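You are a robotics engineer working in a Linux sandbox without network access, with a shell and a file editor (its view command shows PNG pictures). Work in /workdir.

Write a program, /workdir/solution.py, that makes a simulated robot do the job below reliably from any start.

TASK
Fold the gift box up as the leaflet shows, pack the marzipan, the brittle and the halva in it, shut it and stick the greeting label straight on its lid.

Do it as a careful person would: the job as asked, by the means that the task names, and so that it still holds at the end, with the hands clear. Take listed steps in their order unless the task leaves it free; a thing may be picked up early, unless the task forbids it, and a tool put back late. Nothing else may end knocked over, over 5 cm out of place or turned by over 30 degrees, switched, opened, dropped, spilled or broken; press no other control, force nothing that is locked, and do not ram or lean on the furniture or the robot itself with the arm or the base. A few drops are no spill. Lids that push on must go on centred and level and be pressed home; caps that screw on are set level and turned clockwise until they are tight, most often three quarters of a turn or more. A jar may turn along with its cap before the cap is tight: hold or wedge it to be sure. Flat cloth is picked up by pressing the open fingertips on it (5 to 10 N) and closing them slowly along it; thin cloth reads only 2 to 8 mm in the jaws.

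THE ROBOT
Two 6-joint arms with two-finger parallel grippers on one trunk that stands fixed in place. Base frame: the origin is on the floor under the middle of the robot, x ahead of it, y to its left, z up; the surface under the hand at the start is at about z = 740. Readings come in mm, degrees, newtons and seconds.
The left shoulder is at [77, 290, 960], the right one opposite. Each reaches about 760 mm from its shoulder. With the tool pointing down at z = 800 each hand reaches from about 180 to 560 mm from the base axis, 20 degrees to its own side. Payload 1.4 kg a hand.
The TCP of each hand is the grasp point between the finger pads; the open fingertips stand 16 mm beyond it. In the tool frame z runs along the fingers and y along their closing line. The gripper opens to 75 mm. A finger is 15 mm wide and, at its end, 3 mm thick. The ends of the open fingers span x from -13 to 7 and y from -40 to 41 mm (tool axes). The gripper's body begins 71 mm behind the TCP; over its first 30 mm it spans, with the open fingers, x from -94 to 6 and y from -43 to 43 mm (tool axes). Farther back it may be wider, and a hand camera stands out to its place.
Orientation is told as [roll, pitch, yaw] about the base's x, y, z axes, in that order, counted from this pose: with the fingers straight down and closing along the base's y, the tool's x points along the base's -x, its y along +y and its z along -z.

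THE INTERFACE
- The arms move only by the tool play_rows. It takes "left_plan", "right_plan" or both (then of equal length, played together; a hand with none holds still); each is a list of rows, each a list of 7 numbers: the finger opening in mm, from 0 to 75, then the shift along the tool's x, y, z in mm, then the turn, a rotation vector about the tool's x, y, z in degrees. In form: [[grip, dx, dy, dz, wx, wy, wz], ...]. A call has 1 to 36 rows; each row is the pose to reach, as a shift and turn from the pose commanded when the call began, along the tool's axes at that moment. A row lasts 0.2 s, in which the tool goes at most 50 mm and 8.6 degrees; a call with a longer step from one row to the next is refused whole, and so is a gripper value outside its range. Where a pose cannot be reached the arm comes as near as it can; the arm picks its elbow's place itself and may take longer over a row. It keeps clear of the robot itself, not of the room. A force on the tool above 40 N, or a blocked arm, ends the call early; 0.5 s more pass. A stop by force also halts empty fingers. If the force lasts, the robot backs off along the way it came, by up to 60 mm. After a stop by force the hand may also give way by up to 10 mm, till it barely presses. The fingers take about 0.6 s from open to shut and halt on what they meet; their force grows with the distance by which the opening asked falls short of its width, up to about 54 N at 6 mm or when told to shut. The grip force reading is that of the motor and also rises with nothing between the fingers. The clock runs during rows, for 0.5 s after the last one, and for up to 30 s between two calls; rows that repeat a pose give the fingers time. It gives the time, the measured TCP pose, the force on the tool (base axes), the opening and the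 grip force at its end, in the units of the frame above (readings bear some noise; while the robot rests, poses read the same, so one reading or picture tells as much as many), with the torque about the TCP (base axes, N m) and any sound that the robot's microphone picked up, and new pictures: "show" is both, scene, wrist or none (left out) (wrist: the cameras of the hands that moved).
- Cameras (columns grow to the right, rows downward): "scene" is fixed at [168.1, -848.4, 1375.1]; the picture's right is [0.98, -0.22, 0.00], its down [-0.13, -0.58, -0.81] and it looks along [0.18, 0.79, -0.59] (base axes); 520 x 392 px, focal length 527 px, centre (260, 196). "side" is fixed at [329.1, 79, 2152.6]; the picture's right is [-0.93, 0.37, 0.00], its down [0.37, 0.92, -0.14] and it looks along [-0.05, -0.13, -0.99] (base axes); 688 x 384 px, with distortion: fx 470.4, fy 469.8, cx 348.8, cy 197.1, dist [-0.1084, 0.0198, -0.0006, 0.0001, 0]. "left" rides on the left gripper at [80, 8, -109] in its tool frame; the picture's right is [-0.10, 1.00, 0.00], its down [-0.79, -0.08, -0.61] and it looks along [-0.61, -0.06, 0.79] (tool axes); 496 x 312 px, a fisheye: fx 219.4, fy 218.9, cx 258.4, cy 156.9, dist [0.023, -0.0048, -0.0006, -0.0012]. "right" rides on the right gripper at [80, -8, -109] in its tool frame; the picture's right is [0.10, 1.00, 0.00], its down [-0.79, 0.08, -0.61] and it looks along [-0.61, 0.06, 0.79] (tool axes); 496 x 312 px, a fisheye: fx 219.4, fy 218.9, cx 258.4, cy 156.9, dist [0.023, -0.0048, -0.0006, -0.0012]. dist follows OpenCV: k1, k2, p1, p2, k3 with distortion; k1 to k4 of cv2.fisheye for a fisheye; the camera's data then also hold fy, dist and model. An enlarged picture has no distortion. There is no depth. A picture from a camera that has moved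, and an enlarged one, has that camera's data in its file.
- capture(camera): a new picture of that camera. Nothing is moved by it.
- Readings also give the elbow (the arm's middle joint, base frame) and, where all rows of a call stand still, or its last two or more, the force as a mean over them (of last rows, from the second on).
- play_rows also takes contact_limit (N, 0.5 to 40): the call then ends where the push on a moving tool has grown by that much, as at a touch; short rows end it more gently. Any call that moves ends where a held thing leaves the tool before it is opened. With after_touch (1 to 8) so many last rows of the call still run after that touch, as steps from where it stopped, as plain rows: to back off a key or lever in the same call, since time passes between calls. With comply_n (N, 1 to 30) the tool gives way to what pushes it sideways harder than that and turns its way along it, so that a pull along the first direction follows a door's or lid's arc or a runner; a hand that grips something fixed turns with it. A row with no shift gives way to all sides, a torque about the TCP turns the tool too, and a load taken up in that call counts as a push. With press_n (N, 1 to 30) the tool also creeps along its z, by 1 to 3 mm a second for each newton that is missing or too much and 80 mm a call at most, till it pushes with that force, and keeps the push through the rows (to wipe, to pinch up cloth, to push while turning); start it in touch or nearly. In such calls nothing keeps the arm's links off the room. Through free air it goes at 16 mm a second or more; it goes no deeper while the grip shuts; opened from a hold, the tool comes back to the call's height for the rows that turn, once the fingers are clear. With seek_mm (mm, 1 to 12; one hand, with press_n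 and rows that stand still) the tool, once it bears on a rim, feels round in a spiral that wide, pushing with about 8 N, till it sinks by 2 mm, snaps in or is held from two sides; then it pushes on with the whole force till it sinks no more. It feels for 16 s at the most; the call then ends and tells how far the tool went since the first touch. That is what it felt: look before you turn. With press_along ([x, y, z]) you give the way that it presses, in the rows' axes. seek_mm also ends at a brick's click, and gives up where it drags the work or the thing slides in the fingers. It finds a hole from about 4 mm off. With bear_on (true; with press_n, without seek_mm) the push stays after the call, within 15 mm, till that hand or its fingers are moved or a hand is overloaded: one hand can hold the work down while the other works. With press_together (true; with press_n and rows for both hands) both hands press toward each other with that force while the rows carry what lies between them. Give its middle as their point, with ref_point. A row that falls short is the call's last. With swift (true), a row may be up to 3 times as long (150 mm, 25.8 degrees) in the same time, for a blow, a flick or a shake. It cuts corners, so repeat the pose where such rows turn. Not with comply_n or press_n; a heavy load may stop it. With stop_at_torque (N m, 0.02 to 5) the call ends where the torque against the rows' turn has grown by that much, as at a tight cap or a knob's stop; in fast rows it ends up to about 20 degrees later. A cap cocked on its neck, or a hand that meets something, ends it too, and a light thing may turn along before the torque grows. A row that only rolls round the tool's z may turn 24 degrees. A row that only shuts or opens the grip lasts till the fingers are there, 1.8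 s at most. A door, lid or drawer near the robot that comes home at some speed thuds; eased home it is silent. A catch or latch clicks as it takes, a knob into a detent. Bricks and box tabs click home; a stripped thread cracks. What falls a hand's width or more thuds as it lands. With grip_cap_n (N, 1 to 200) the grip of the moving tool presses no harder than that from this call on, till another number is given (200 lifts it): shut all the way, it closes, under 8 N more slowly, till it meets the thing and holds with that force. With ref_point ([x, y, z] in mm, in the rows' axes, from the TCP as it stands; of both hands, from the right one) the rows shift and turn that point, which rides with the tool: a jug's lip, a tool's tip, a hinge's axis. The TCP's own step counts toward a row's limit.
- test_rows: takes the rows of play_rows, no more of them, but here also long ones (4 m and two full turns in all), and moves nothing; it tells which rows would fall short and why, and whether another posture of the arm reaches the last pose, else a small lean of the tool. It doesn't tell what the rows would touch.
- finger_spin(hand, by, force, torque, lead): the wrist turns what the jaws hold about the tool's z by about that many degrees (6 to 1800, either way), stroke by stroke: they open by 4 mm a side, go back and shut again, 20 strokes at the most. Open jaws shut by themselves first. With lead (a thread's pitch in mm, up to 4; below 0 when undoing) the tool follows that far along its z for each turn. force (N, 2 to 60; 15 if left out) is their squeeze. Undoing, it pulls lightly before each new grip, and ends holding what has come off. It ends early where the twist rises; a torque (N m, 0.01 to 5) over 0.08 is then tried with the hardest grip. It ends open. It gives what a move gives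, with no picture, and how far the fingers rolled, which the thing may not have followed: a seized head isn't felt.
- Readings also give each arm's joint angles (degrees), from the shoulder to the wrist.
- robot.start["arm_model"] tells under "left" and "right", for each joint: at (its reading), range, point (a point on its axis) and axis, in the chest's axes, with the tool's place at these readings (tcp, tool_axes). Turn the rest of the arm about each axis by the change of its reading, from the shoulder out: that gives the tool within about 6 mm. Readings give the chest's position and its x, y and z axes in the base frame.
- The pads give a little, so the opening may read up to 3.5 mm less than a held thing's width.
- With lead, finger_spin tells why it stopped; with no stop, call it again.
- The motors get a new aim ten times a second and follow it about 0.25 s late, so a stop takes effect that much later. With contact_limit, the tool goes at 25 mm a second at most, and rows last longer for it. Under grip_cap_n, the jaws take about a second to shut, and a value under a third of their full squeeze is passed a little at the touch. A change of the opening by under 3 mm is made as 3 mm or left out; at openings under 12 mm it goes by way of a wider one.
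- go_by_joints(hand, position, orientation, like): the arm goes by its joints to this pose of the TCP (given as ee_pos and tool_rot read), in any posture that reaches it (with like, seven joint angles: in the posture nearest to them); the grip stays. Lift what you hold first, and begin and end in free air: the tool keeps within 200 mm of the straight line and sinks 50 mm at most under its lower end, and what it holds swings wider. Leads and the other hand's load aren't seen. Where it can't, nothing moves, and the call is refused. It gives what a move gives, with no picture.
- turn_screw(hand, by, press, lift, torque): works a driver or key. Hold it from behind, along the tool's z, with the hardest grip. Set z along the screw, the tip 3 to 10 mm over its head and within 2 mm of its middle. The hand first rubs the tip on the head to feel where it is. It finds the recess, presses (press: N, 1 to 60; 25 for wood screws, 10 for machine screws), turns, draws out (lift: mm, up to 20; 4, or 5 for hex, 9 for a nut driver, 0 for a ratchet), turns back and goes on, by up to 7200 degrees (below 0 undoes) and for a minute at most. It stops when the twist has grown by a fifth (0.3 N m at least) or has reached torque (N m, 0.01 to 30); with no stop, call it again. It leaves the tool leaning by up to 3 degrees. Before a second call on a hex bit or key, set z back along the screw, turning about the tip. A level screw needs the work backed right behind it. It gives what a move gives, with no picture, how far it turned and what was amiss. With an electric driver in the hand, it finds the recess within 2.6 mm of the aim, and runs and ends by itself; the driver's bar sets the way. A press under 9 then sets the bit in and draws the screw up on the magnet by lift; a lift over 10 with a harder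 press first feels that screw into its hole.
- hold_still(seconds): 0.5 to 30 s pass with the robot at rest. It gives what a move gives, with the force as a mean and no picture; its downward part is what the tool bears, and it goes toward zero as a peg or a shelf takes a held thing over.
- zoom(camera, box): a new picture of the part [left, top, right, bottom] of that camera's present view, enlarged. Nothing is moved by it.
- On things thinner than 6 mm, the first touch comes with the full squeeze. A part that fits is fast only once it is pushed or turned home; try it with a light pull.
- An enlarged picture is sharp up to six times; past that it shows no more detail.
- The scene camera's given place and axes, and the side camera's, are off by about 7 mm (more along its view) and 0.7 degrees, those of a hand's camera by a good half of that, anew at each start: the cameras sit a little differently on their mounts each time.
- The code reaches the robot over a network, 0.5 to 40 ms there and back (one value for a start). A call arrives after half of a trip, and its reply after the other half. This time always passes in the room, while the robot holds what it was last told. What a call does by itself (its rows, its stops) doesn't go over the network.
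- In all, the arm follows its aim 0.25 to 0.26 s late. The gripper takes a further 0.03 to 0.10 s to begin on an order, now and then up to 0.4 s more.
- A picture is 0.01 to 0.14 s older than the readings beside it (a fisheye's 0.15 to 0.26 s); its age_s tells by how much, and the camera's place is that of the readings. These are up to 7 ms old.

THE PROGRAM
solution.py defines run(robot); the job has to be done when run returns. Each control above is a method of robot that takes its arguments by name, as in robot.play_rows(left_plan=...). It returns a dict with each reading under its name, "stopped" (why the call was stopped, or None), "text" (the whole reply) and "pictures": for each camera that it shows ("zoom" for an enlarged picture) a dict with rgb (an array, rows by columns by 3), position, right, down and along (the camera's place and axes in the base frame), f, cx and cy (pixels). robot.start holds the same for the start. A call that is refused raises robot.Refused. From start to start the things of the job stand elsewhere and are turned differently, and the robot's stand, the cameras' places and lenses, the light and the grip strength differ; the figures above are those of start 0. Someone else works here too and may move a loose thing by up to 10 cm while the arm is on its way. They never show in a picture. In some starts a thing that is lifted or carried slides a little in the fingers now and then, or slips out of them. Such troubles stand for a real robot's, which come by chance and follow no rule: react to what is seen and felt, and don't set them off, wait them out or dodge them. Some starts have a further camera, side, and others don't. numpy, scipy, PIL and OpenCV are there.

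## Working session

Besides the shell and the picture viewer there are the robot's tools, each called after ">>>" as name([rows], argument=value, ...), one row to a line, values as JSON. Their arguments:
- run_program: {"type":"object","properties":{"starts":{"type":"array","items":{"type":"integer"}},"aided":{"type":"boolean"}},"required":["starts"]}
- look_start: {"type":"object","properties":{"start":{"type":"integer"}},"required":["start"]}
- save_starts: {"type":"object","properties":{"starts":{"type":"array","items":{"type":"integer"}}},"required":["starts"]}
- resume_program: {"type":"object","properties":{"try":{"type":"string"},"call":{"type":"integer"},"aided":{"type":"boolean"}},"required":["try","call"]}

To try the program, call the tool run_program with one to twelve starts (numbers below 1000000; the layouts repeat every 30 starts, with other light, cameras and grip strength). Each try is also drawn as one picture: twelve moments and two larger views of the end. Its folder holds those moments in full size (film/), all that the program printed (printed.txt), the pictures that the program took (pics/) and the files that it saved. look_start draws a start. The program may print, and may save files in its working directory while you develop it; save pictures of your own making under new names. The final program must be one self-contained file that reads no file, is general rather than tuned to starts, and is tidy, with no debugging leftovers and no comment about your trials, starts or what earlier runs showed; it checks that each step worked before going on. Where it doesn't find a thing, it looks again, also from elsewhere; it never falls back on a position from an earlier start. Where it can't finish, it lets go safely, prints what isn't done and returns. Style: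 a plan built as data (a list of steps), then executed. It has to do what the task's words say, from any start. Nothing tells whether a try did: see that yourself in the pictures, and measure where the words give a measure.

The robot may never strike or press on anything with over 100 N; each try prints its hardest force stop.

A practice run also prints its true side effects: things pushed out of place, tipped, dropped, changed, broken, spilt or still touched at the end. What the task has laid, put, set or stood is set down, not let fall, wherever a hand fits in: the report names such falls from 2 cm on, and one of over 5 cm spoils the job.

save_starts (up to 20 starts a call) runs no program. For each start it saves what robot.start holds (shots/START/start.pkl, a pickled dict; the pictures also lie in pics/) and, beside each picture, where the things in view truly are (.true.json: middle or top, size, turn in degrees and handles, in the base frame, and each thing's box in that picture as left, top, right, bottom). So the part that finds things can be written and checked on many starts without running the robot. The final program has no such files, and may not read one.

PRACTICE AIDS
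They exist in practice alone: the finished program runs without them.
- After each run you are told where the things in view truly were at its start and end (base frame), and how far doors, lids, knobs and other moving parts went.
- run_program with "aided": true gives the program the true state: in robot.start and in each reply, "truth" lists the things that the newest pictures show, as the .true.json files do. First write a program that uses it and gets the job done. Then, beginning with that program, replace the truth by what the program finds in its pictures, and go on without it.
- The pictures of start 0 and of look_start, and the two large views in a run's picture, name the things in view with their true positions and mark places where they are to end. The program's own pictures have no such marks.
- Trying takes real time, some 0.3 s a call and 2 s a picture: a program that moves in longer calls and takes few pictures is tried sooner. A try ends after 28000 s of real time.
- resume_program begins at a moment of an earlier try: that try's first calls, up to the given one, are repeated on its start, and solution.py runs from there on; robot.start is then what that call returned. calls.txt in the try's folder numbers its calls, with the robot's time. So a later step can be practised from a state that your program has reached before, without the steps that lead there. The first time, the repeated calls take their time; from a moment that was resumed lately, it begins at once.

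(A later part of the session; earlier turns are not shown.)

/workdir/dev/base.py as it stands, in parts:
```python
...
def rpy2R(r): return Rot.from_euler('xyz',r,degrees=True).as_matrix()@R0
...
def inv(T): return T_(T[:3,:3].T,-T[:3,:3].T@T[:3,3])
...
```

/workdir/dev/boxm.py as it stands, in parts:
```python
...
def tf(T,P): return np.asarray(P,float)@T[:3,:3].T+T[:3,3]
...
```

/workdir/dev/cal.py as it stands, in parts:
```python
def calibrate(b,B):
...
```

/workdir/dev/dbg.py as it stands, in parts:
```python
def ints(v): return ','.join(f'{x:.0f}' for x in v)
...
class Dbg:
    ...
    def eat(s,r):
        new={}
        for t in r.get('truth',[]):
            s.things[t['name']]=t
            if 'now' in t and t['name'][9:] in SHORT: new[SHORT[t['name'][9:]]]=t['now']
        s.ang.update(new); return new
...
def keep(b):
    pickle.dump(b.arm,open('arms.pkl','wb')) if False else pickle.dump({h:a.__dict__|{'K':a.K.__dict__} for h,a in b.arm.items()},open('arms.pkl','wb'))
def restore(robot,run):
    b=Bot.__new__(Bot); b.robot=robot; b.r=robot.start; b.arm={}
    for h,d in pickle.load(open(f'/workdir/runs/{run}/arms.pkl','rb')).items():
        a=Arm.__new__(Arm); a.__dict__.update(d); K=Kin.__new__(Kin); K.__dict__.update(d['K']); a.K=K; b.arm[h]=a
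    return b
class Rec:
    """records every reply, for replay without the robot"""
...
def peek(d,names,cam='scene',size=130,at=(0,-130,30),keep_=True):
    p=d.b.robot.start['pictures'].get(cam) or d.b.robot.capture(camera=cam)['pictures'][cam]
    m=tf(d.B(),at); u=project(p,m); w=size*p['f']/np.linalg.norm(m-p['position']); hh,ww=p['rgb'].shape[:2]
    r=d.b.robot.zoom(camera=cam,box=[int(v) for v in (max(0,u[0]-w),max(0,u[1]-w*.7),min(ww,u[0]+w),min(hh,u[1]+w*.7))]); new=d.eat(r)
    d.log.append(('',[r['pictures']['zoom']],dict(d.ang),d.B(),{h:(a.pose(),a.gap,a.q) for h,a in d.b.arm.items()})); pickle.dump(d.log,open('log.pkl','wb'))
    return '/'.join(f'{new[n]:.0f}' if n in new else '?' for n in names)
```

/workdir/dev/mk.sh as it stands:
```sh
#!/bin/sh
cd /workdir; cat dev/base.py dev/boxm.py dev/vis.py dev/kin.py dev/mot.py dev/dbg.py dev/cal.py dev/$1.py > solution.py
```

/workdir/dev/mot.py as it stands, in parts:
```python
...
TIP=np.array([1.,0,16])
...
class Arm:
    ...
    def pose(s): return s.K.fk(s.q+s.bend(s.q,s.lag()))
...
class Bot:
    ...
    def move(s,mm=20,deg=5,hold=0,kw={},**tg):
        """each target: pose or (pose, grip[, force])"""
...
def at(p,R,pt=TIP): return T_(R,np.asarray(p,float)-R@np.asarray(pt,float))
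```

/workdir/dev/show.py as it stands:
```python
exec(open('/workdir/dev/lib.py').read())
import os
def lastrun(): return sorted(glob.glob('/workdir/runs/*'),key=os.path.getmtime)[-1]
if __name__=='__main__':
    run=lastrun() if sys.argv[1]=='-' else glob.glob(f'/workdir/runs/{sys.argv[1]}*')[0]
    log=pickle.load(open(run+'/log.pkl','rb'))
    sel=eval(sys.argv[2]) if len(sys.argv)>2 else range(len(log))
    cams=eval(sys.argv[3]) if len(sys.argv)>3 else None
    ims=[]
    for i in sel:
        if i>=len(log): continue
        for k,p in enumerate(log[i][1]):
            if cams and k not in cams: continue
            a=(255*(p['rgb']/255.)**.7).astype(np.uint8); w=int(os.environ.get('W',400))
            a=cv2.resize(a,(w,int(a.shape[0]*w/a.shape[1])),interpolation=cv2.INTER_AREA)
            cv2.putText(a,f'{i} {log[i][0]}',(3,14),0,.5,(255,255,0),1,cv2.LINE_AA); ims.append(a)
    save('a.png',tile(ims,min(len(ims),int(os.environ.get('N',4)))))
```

View /workdir/v/a.png

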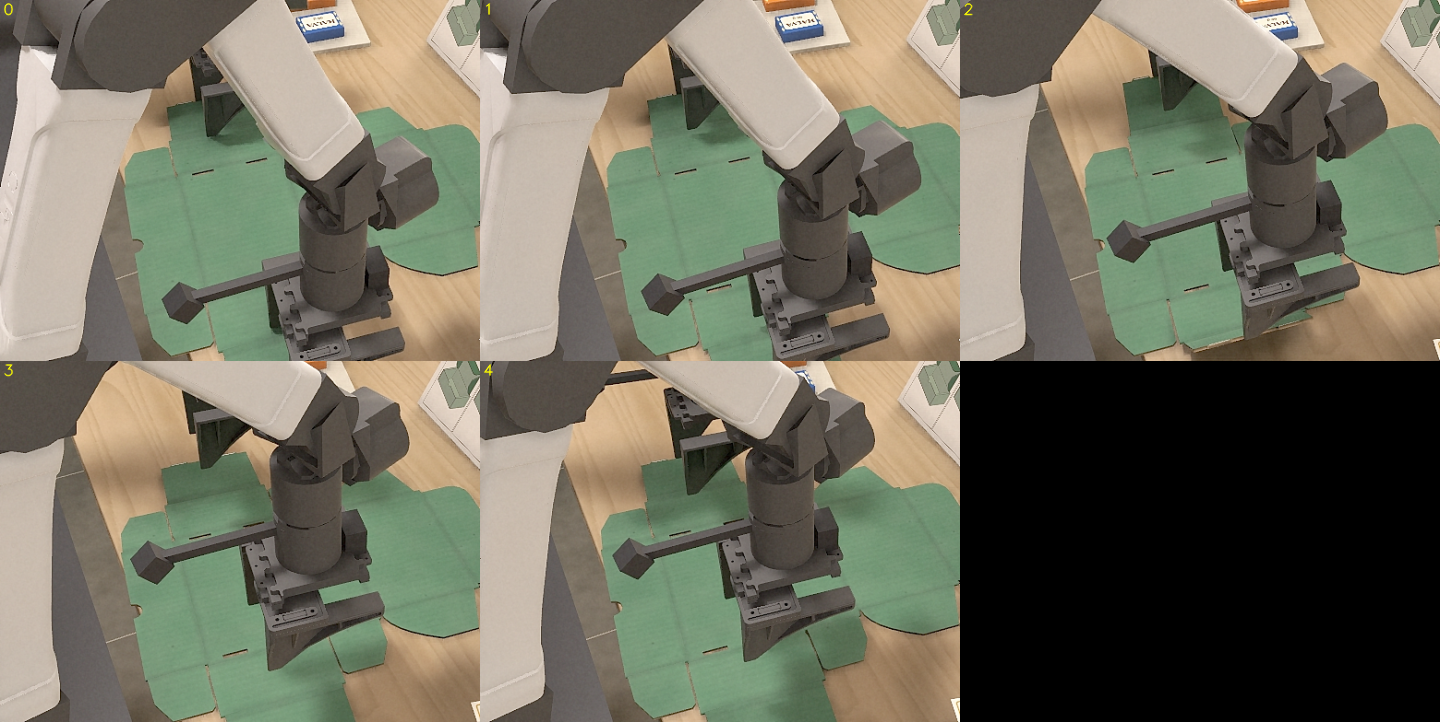

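```bash
cd /workdir; cat > dev/e10.py <<'E'
def run(robot):
    robot=Rec(robot); b=restore(robot,'016_start7'); d=Dbg(b); d.eat(robot.capture(camera='scene')); B=d.B()
    def P(p,rpy,pt=TIP): return B@at(p,rpy2R(rpy),pt)
    def W(f): return B[:3,:3]@f
    N=['outerR','topR','innerR','outerL','topL']
    S=dict(zip(H,(1,-1))); G=75
    def pk(s): print(s,peek(d,N,size=260,at=(0,-30,50)),d.things['gift box']['tilt'],ints(d.things['gift box']['centre']),*[ints(tf(inv(B)@b.arm[h].pose(),[1,S[h]*b.arm[h].gap/2,15])) for h in H])
    def both(way,th=4,**k):
        b.move(**k,**{h:[(P([0,s*y,z],[-s*th,0,0],[1,s*G/2,15]),G,W([0,-s*f,-fz])) for y,z,f,fz in way] for h,s in S.items()})
    F=11
    both([(242,50,0,0),(242,15,0,0),(242,-1.5,0,0),(242,-1.5,0,3)],mm=15)
    both([(228,-1.5,0,3),(228,-1.5,F,3),(228,-1.5,F,1)],mm=5,hold=1)
    def edge(a):
        r=np.radians([a,1.8*a,2.6*a]); L=np.array([63,6.7,60.]); return 98.35+L@np.cos(r),L@np.sin(r)-3
    both([(*edge(a),F*(1-a/30),0) for a in (1,2,4,6,9,12)]+[(195,48,4,0),(165,42,0,0),(140,35,0,0)],mm=8,hold=1); pk('in')
    both([(230,30,0,0)],mm=15,hold=1); pk('rel')
    B=d.B()
    hold=P([0,70,2],[-35,0,0])
    b.move(left=[P([0,230,120],[-4,0,0],[1,37,15]),(P([0,70,120],[-35,0,0]),0),P([0,70,30],[-35,0,0])])
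    b.move(left=[hold,(hold,0,[0,0,-9])],mm=10)
    for a in (45,70,90,110,130):
        def W_(a,th): r=np.radians(a); return P([0,-98.35-45*np.cos(r)-4*np.sin(r),45*np.sin(r)-4*np.cos(r)],[th,0,0],[1,0,15])
        if a==45: b.move(right=[(P([0,-260,30],[45,0,0]),0),P([0,-170,14],[60,0,0])])
        b.move(right=[W_(k,60) for k in range(25,a+1,5)],mm=12,hold=2); pk(a)
        b.move(right=P([0,-160 if a>50 else -175,14],[60,0,0]),mm=12,hold=2); pk('rel')
    robot.hold_still(seconds=10); pk('10s')
    keep(b)
E
dev/mk.sh e10
```

```text
(no output)
```

>>> resume_program(try="016_start7", call=8, aided=true)

```text
start 7: the program ran to its end; ended at 84 s after 45 calls; force stops 0; side effects: eid box is still touched; picture: runs/025_start7/film.png
truly, at the start (base frame, mm): gift box middle [317.0, -31.0, 741.0], turned -97.0 degrees; marzipan middle [570.0, 432.0, 757.0], turned 165.0 degrees; gift box inside top [321.0, -31.0, 743.0], turned -97.0 degrees; brittle middle [555.0, 351.0, 756.0], turned 169.0 degrees; halva middle [539.0, 271.0, 757.0], turned 173.0 degrees; greeting label middle [469.0, -362.0, 815.0], turned -106.0 degrees; gift box front wall middle [225.0, -19.0, 741.0], turned to 0.0 degrees (shut 90.0, open 0.0); gift box right front ear middle [211.0, -140.0, 741.0], turned to -0.0 degrees (shut 90.0, open 0.0); gift box right outer wall middle [301.0, -160.0, 741.0], turned to 0.0 degrees (shut 90.0, open 0.0); gift box right wall top middle [296.0, -194.0, 741.0], turned to 0.0 degrees (shut 90.0, open 0.0); gift box back wall middle [410.0, -43.0, 741.0], turned to -0.0 degrees (shut 90.0, open 0.0); gift box right back ear middle [393.0, -164.0, 741.0], turned to 0.0 degrees (shut 90.0, open 0.0); gift box left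 front ear middle [242.0, 102.0, 741.0], turned to -0.0 degrees (shut 90.0, open 0.0); gift box right inner wall middle [292.0, -228.0, 741.0], turned to 0.0 degrees (shut 90.0, open 0.0); gift box left outer wall middle [334.0, 98.0, 741.0], turned to 0.0 degrees (shut 90.0, open 0.0); gift box left wall top middle [339.0, 133.0, 741.0], turned to 0.0 degrees (shut 90.0, open 0.0)
truly, at the end (base frame, mm): gift box middle [322.0, -34.0, 741.0], turned -96.0 degrees; marzipan middle [570.0, 432.0, 757.0], turned 165.0 degrees; gift box inside top [326.0, -34.0, 743.0], turned -96.0 degrees; brittle middle [555.0, 351.0, 756.0], turned 169.0 degrees; halva middle [539.0, 271.0, 757.0], turned 173.0 degrees; greeting label middle [469.0, -362.0, 815.0], turned -106.0 degrees; gift box left outer wall middle [336.0, 96.0, 742.0], turned to 0.1 degrees (shut 90.0, open 0.0); gift box right wall top middle [307.0, -162.0, 800.0], turned to -0.0 degrees (shut 90.0, open 0.0); gift box right outer wall middle [309.0, -146.0, 770.0], turned to 62.2 degrees (shut 90.0, open 0.0); gift box right inner wall middle [306.0, -178.0, 831.0], turned to -0.1 degrees (shut 90.0, open 0.0); gift box left wall top middle [340.0, 130.0, 742.0], turned to 6.7 degrees (shut 90.0, open 0.0); gift box left front ear middle [244.0, 98.0, 742.0], turned to 0.0 degrees (shut 90.0, open 0.0); gift box left back ear middle [427.0, 78.0, 742.0], turned to 0.0 degrees (shut 90.0, open 0.0); gift box right front ear middle [217.0, -145.0, 742.0], turned to -0.0 degrees (shut 90.0, open 0.0); gift box right back ear middle [399.0, -166.0, 742.0], turned to 0.0 degrees (shut 90.0, open 0.0); gift box left inner wall middle [344.0, 161.0, 756.0], turned to 19.0 degrees (shut 90.0, open 0.0)
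truly, parts that move: gift box front wall turns from 90 (shut) to 0 (open) degrees: 0 at the start, 0 to 0.1 on the way, 0.1 at the end; gift box right front ear turns from 90 (shut) to 0 (open) degrees: -0 at the start, -0 to -0 on the way, -0 at the end; gift box right outer wall turns from 90 (shut) to 0 (open) degrees: 0 at the start, -0.1 to 125.6 on the way, 62.2 at the end; gift box right wall top turns from 90 (shut) to 0 (open) degrees: 0 at the start, -11.5 to 30.1 on the way, -0 at the end; gift box back wall turns from 90 (shut) to 0 (open) degrees: -0 at the start, -0 to -0 on the way, -0 at the end; gift box right back ear turns from 90 (shut) to 0 (open) degrees: 0 at the start, 0 to 0 on the way, 0 at the end; gift box left front ear turns from 90 (shut) to 0 (open) degrees: -0 at the start, -0 to 0.1 on the way, 0 at the end; gift box right inner wall turns from 90 (shut) to 0 (open) degrees: 0 at the start, -2.9 to 21.4 on the way, -0.1 at the end
in -0/30/21/-0/14 0 324,-31,742 -1,196,58 2,-198,50
rel 0/12/7/-0/7 0 320,-32,742 -3,231,28 -2,-230,30
45 34/12/7/0/7 0 321,-33,741 -3,72,6 -6,-141,24
rel 15/14/8/0/7 0 321,-33,741 -3,71,6 1,-176,12
70 61/-12/-3/0/7 0 322,-33,741 -2,71,6 -6,-123,41
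rel 28/2/6/0/7 0 322,-33,741 -2,71,6 2,-162,13
90 81/-1/-0/0/7 0 322,-33,741 -2,71,6 -4,-106,40
rel 37/1/0/0/7 0 322,-33,741 -2,71,6 2,-161,13
110 104/-2/-1/0/7 0 322,-33,741 -2,71,6 -3,-90,41
rel 50/-2/-1/0/7 0 322,-33,741 -2,71,6 0,-161,13
130 126/-0/-0/0/7 0 322,-33,741 -2,71,6 -5,-75,35
rel 62/-0/-0/0/7 0 322,-33,741 -2,71,6 2,-161,13
10s 62/-0/-0/0/7 0 322,-34,741 -2,71,6 2,-161,13
```

```bash
cd /workdir; W=400 N=4 python3 dev/show.py -
```

```text
(no output)
```

View /workdir/v/a.png

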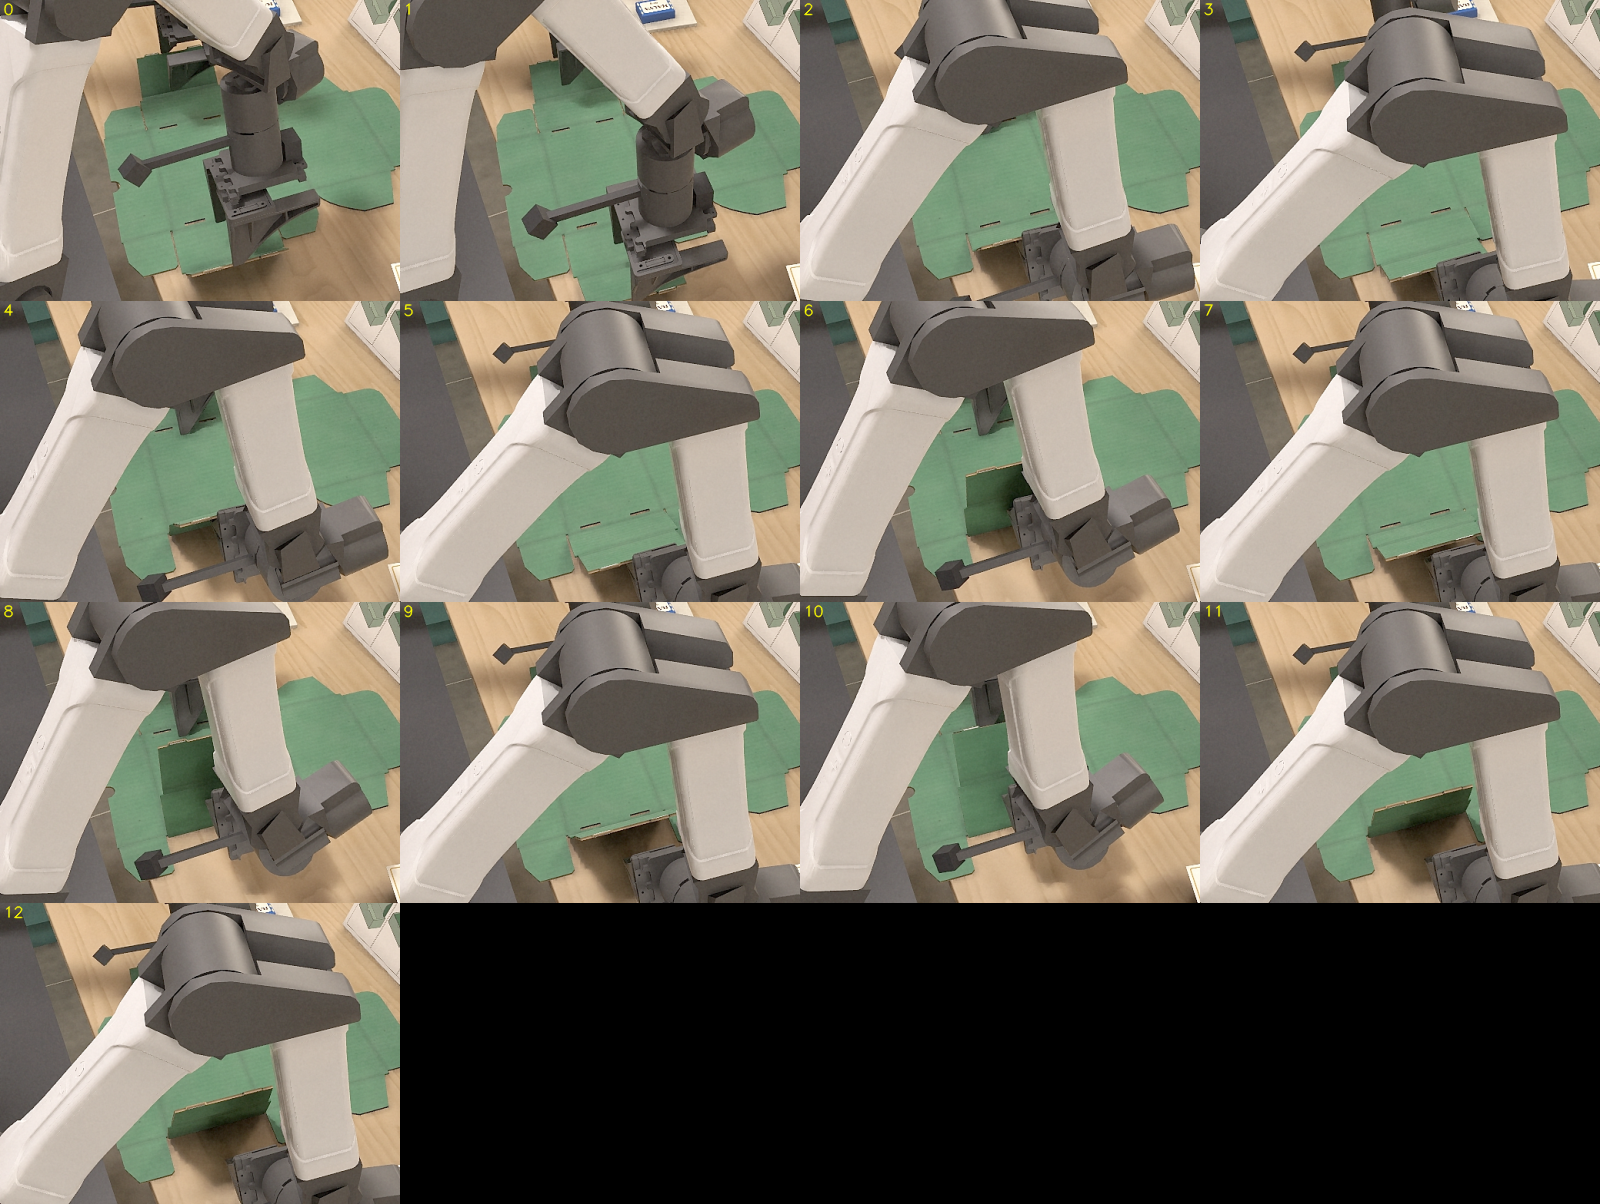

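```bash
cd /workdir; tail -3 runs/025_start7/calls.txt | cut -c1-150; cat > dev/e11.py <<'E'
def run(robot):
    robot=Rec(robot); b=restore(robot,'025_start7'); d=Dbg(b); d.eat(robot.capture(camera='scene')); B=d.B()
    def P(p,rpy,pt=TIP): return B@at(p,rpy2R(rpy),pt)
    N=['outerR','topR','innerR']
    def pk(s): print(s,peek(d,N,size=200,at=(0,-60,50)),ints(d.things['gift box']['centre']),ints(tf(inv(B)@b.arm['right'].pose(),TIP)),b.r['right_wrist_force'])
    def W_(a,th): r=np.radians(a); return P([0,-98.35-45*np.cos(r)-4*np.sin(r),45*np.sin(r)-4*np.cos(r)],[th,0,0],[1,0,15])
    def rel(): b.move(right=[W_(k,55) for k in range(a,60,-20)]+[P([0,-160,14],[60,0,0])],mm=15,hold=2); pk('rel')
    a=130
    b.move(right=[W_(k,60) for k in range(60,a+1,10)],mm=12,hold=2); pk(a); robot.hold_still(seconds=20); rel()
    for a in (150,165,180):
        b.move(right=[W_(k,60-max(0,k-110)*.4) for k in range(60,a+1,5)],mm=12,hold=2); pk(a); rel()
    b.move(right=[W_(k,60-max(0,k-110)*.4) for k in range(60,a+1,5)]+[(W_(180,32),0,[0,0,-12])],mm=12,hold=2); pk('press'); robot.hold_still(seconds=5); rel()
    keep(b)
E
dev/mk.sh e11
```

```text
51 83.9 s hold_still
52 83.9 s capture
53 83.9 s zoom
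```

>>> resume_program(try="025_start7", call=45, aided=true)

```text
start 7: the program ran to its end; ended at 147 s after 33 calls; force stops 0; side effects: eid box is still touched; eid box right inner is still touched; picture: runs/026_start7/film.png
truly, at the start (base frame, mm): gift box middle [317.0, -31.0, 741.0], turned -97.0 degrees; marzipan middle [570.0, 432.0, 757.0], turned 165.0 degrees; gift box inside top [321.0, -31.0, 743.0], turned -97.0 degrees; brittle middle [555.0, 351.0, 756.0], turned 169.0 degrees; halva middle [539.0, 271.0, 757.0], turned 173.0 degrees; greeting label middle [469.0, -362.0, 815.0], turned -106.0 degrees; gift box front wall middle [225.0, -19.0, 741.0], turned to 0.0 degrees (shut 90.0, open 0.0); gift box right front ear middle [211.0, -140.0, 741.0], turned to -0.0 degrees (shut 90.0, open 0.0); gift box right outer wall middle [301.0, -160.0, 741.0], turned to 0.0 degrees (shut 90.0, open 0.0); gift box right wall top middle [296.0, -194.0, 741.0], turned to 0.0 degrees (shut 90.0, open 0.0); gift box back wall middle [410.0, -43.0, 741.0], turned to -0.0 degrees (shut 90.0, open 0.0); gift box right back ear middle [393.0, -164.0, 741.0], turned to 0.0 degrees (shut 90.0, open 0.0); gift box left front ear middle [242.0, 102.0, 741.0], turned to -0.0 degrees (shut 90.0, open 0.0); gift box right inner wall middle [292.0, -228.0, 741.0], turned to 0.0 degrees (shut 90.0, open 0.0); gift box left outer wall middle [334.0, 98.0, 741.0], turned to 0.0 degrees (shut 90.0, open 0.0); gift box left wall top middle [339.0, 133.0, 741.0], turned to 0.0 degrees (shut 90.0, open 0.0)
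truly, at the end (base frame, mm): gift box middle [319.0, -31.0, 741.0], turned -99.0 degrees; marzipan middle [570.0, 432.0, 757.0], turned 165.0 degrees; gift box inside top [323.0, -31.0, 743.0], turned -99.0 degrees; brittle middle [555.0, 351.0, 756.0], turned 169.0 degrees; halva middle [539.0, 271.0, 757.0], turned 173.0 degrees; greeting label middle [469.0, -362.0, 815.0], turned -106.0 degrees; gift box left outer wall middle [340.0, 98.0, 741.0], turned to 0.0 degrees (shut 90.0, open 0.0); gift box right outer wall middle [298.0, -158.0, 747.0], turned to 10.6 degrees (shut 90.0, open 0.0); gift box right wall top middle [293.0, -190.0, 756.0], turned to 49.6 degrees (shut 90.0, open 0.0); gift box left wall top middle [346.0, 132.0, 742.0], turned to 6.7 degrees (shut 90.0, open 0.0); gift box right inner wall middle [290.0, -207.0, 786.0], turned to -0.1 degrees (shut 90.0, open 0.0); gift box left front ear middle [248.0, 105.0, 742.0], turned to 0.2 degrees (shut 90.0, open 0.0); gift box right back ear middle [390.0, -166.0, 742.0], turned to 0.0 degrees (shut 90.0, open 0.0); gift box left back ear middle [429.0, 75.0, 742.0], turned to 0.1 degrees (shut 90.0, open 0.0); gift box right front ear middle [209.0, -137.0, 742.0], turned to 0.4 degrees (shut 90.0, open 0.0); gift box left inner wall middle [351.0, 163.0, 756.0], turned to 18.9 degrees (shut 90.0, open 0.0)
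truly, parts that move: gift box front wall turns from 90 (shut) to 0 (open) degrees: 0 at the start, 0 to 0.2 on the way, 0.2 at the end; gift box right front ear turns from 90 (shut) to 0 (open) degrees: -0 at the start, -0 to 0.4 on the way, 0.4 at the end; gift box right outer wall turns from 90 (shut) to 0 (open) degrees: 0 at the start, -0.1 to 141.5 on the way, 10.6 at the end; gift box right wall top turns from 90 (shut) to 0 (open) degrees: 0 at the start, -11.5 to 131.2 on the way, 49.6 at the end; gift box back wall turns from 90 (shut) to 0 (open) degrees: -0 at the start, -0 to -0 on the way, 0 at the end; gift box right back ear turns from 90 (shut) to 0 (open) degrees: 0 at the start, 0 to 0 on the way, 0 at the end; gift box left front ear turns from 90 (shut) to 0 (open) degrees: -0 at the start, -0 to 0.2 on the way, 0.2 at the end; gift box right inner wall turns from 90 (shut) to 0 (open) degrees: 0 at the start, -2.9 to 21.4 on the way, -0.1 at the end
130 141/20/11 320,-22,741 -19,18,52 [-2.1, -3.4, 4.9]
rel 120/4/1 320,-23,741 -1,-65,42 [-0.5, 0.6, 4.1]
150 140/22/12 320,-23,741 -6,37,49 [-1.2, -0.5, -2.0]
rel 37/131/12 319,-30,741 -7,-64,40 [0.2, 0.7, 3.5]
165 89/81/3 319,-30,741 -10,38,33 [-5.0, -3.1, 2.2]
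rel -0/122/9 319,-30,741 -1,-63,44 [0.1, 2.8, 5.5]
180 40/69/2 319,-30,741 -11,38,20 [-4.9, -4.5, 2.2]
rel 7/55/0 319,-30,741 -1,-67,35 [-0.6, 1.1, 3.7]
press 22/?/? 319,-30,741 -16,24,2 [-3.0, -2.5, 5.0]
rel 11/50/-0 319,-31,741 -2,-67,35 [0.0, 1.8, 2.2]
```

>>> resume_program(try="025_start7", call=53, aided=true)

```text
start 7: the program ran to its end; ended at 160 s after 33 calls; force stops 0; side effects: eid box is still touched; eid label is still touched; picture: runs/027_start7/film.png
truly, at the start (base frame, mm): gift box middle [317.0, -31.0, 741.0], turned -97.0 degrees; marzipan middle [570.0, 432.0, 757.0], turned 165.0 degrees; gift box inside top [321.0, -31.0, 743.0], turned -97.0 degrees; brittle middle [555.0, 351.0, 756.0], turned 169.0 degrees; halva middle [539.0, 271.0, 757.0], turned 173.0 degrees; greeting label middle [469.0, -362.0, 815.0], turned -106.0 degrees; gift box front wall middle [225.0, -19.0, 741.0], turned to 0.0 degrees (shut 90.0, open 0.0); gift box right front ear middle [211.0, -140.0, 741.0], turned to -0.0 degrees (shut 90.0, open 0.0); gift box right outer wall middle [301.0, -160.0, 741.0], turned to 0.0 degrees (shut 90.0, open 0.0); gift box right wall top middle [296.0, -194.0, 741.0], turned to 0.0 degrees (shut 90.0, open 0.0); gift box back wall middle [410.0, -43.0, 741.0], turned to -0.0 degrees (shut 90.0, open 0.0); gift box right back ear middle [393.0, -164.0, 741.0], turned to 0.0 degrees (shut 90.0, open 0.0); gift box left front ear middle [242.0, 102.0, 741.0], turned to -0.0 degrees (shut 90.0, open 0.0); gift box right inner wall middle [292.0, -228.0, 741.0], turned to 0.0 degrees (shut 90.0, open 0.0); gift box left outer wall middle [334.0, 98.0, 741.0], turned to 0.0 degrees (shut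 90.0, open 0.0); gift box left wall top middle [339.0, 133.0, 741.0], turned to 0.0 degrees (shut 90.0, open 0.0)
truly, at the end (base frame, mm): gift box middle [322.0, -34.0, 741.0], turned -96.0 degrees; marzipan middle [570.0, 432.0, 757.0], turned 165.0 degrees; gift box inside top [326.0, -35.0, 743.0], turned -96.0 degrees; brittle middle [555.0, 351.0, 756.0], turned 169.0 degrees; halva middle [539.0, 271.0, 757.0], turned 173.0 degrees; greeting label middle [469.0, -362.0, 815.0], turned -106.0 degrees; gift box left outer wall middle [336.0, 95.0, 742.0], turned to 0.1 degrees (shut 90.0, open 0.0); gift box right outer wall middle [311.0, -135.0, 773.0], turned to 84.7 degrees (shut 90.0, open 0.0); gift box left wall top middle [340.0, 130.0, 742.0], turned to 6.7 degrees (shut 90.0, open 0.0); gift box right wall top middle [310.0, -138.0, 808.0], turned to -0.0 degrees (shut 90.0, open 0.0); gift box left front ear middle [244.0, 98.0, 742.0], turned to 0.0 degrees (shut 90.0, open 0.0); gift box right back ear middle [400.0, -166.0, 742.0], turned to 0.0 degrees (shut 90.0, open 0.0); gift box right inner wall middle [310.0, -141.0, 842.0], turned to -0.1 degrees (shut 90.0, open 0.0); gift box left back ear middle [427.0, 77.0, 742.0], turned to 0.0 degrees (shut 90.0, open 0.0); gift box right front ear middle [217.0, -146.0, 742.0], turned to 0.0 degrees (shut 90.0, open 0.0); gift box left inner wall middle [344.0, 161.0, 756.0], turned to 19.0 degrees (shut 90.0, open 0.0)
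truly, parts that move: gift box front wall turns from 90 (shut) to 0 (open) degrees: 0 at the start, 0 to 0 on the way, 0 at the end; gift box right front ear turns from 90 (shut) to 0 (open) degrees: -0 at the start, -0 to -0 on the way, 0 at the end; gift box right outer wall turns from 90 (shut) to 0 (open) degrees: 0 at the start, 0 to 142.8 on the way, 84.7 at the end; gift box right wall top turns from 90 (shut) to 0 (open) degrees: 0 at the start, 0 to 0 on the way, -0 at the end; gift box back wall turns from 90 (shut) to 0 (open) degrees: -0 at the start, -0 to -0 on the way, -0 at the end; gift box right back ear turns from 90 (shut) to 0 (open) degrees: 0 at the start, 0 to 0 on the way, 0 at the end; gift box left front ear turns from 90 (shut) to 0 (open) degrees: -0 at the start, -0 to -0 on the way, 0 at the end; gift box right inner wall turns from 90 (shut) to 0 (open) degrees: 0 at the start, -0.1 to 0 on the way, -0.1 at the end
130 124/-0/-0 322,-34,741 -6,-74,35 [0.0, -3.6, 4.4]
rel 74/-0/-0 322,-34,741 2,-160,13 [-1.5, 3.4, 2.8]
150 140/-0/-0 322,-34,741 -5,-63,29 [-1.8, -5.2, -0.2]
rel 79/-0/-0 322,-34,741 2,-160,12 [-3.0, 3.8, 3.1]
165 142/-0/-0 322,-34,741 -4,-61,28 [-4.4, -14.9, 13.8]
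rel 82/-0/-0 322,-34,741 1,-160,13 [-3.1, 2.7, 3.4]
180 143/-0/-0 322,-34,741 -3,-60,27 [-4.5, -19.0, 24.2]
rel 84/-0/-0 322,-34,741 1,-161,13 [-2.5, 2.9, 3.1]
press 143/-0/-0 322,-34,741 -6,-62,23 [-1.8, -18.1, 32.5]
rel 85/-0/-0 322,-34,741 2,-161,12 [-2.7, 2.8, 2.8]
```

```bash
cd /workdir; cat > dev/e12.py <<'E'
def run(robot):
    robot=Rec(robot); b=Bot(robot); d=Dbg(b); B=d.B(); calibrate(b,B)
    def P(p,rpy,pt=TIP): return B@at(p,rpy2R(rpy),pt)
    def W(f): return B[:3,:3]@f
    S=dict(zip(H,(1,-1))); G=75
    def pk(s,N):
        print(s,peek(d,N,size=230,at=(20,0,30)),end=' ')
        for h in H: d.eat(robot.capture(camera=h))
        print([d.ang.get(n) for n in N],*[ints(tf(inv(B)@b.arm[h].pose(),[1,S[h]*b.arm[h].gap/2,15])) for h in H])
    def both(x,way,th=4,**k):
        b.move(**k,**{h:[(P([x,s*y,z],[-s*th,0,0],[1,s*G/2,15]),G,W([0,-s*f,-fz])) for y,z,f,fz in way] for h,s in S.items()})
    def lift(x,y0,L,N):
        F=10; e=y0+L
        both(x,[(e+12,90,0,0)],mm=35)
        both(x,[(e+12,15,0,0),(e+12,-1.5,0,0),(e+12,-1.5,0,3)],mm=15)
        both(x,[(e,-1.5,0,3),(e,-1.5,F,3),(e,-1.5,F,1)],mm=5,hold=1)
        both(x,[(y0+L*np.cos(np.radians(a)),L*np.sin(np.radians(a))-4,f,0) for a,f in ((5,F),(10,F),(20,8),(35,6),(50,5),(65,4))]+[(y0+8,L*.7,0,0),(y0+3,L*.5,0,0)],mm=8,hold=1)
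        robot.hold_still(seconds=12); pk('held',N)
        both(x,[(e,L*.7,0,0),(e,90,0,0)],mm=15); pk('rel',N)
    lift(87,95,56.8,['earBR','earBL','back'])
    B=d.B()
    lift(0,164.6,63.7,['outerR','topR','innerR','topL','innerL'])
    keep(b)
E
sed -i "s/        print(h,x,'mount'.*/        if np.abs(r).max()>12: print('CAL',h,x,np.abs(r).reshape(-1,6).max(1)*.5)/" dev/cal.py; dev/mk.sh e12
```

```text
(no output)
```

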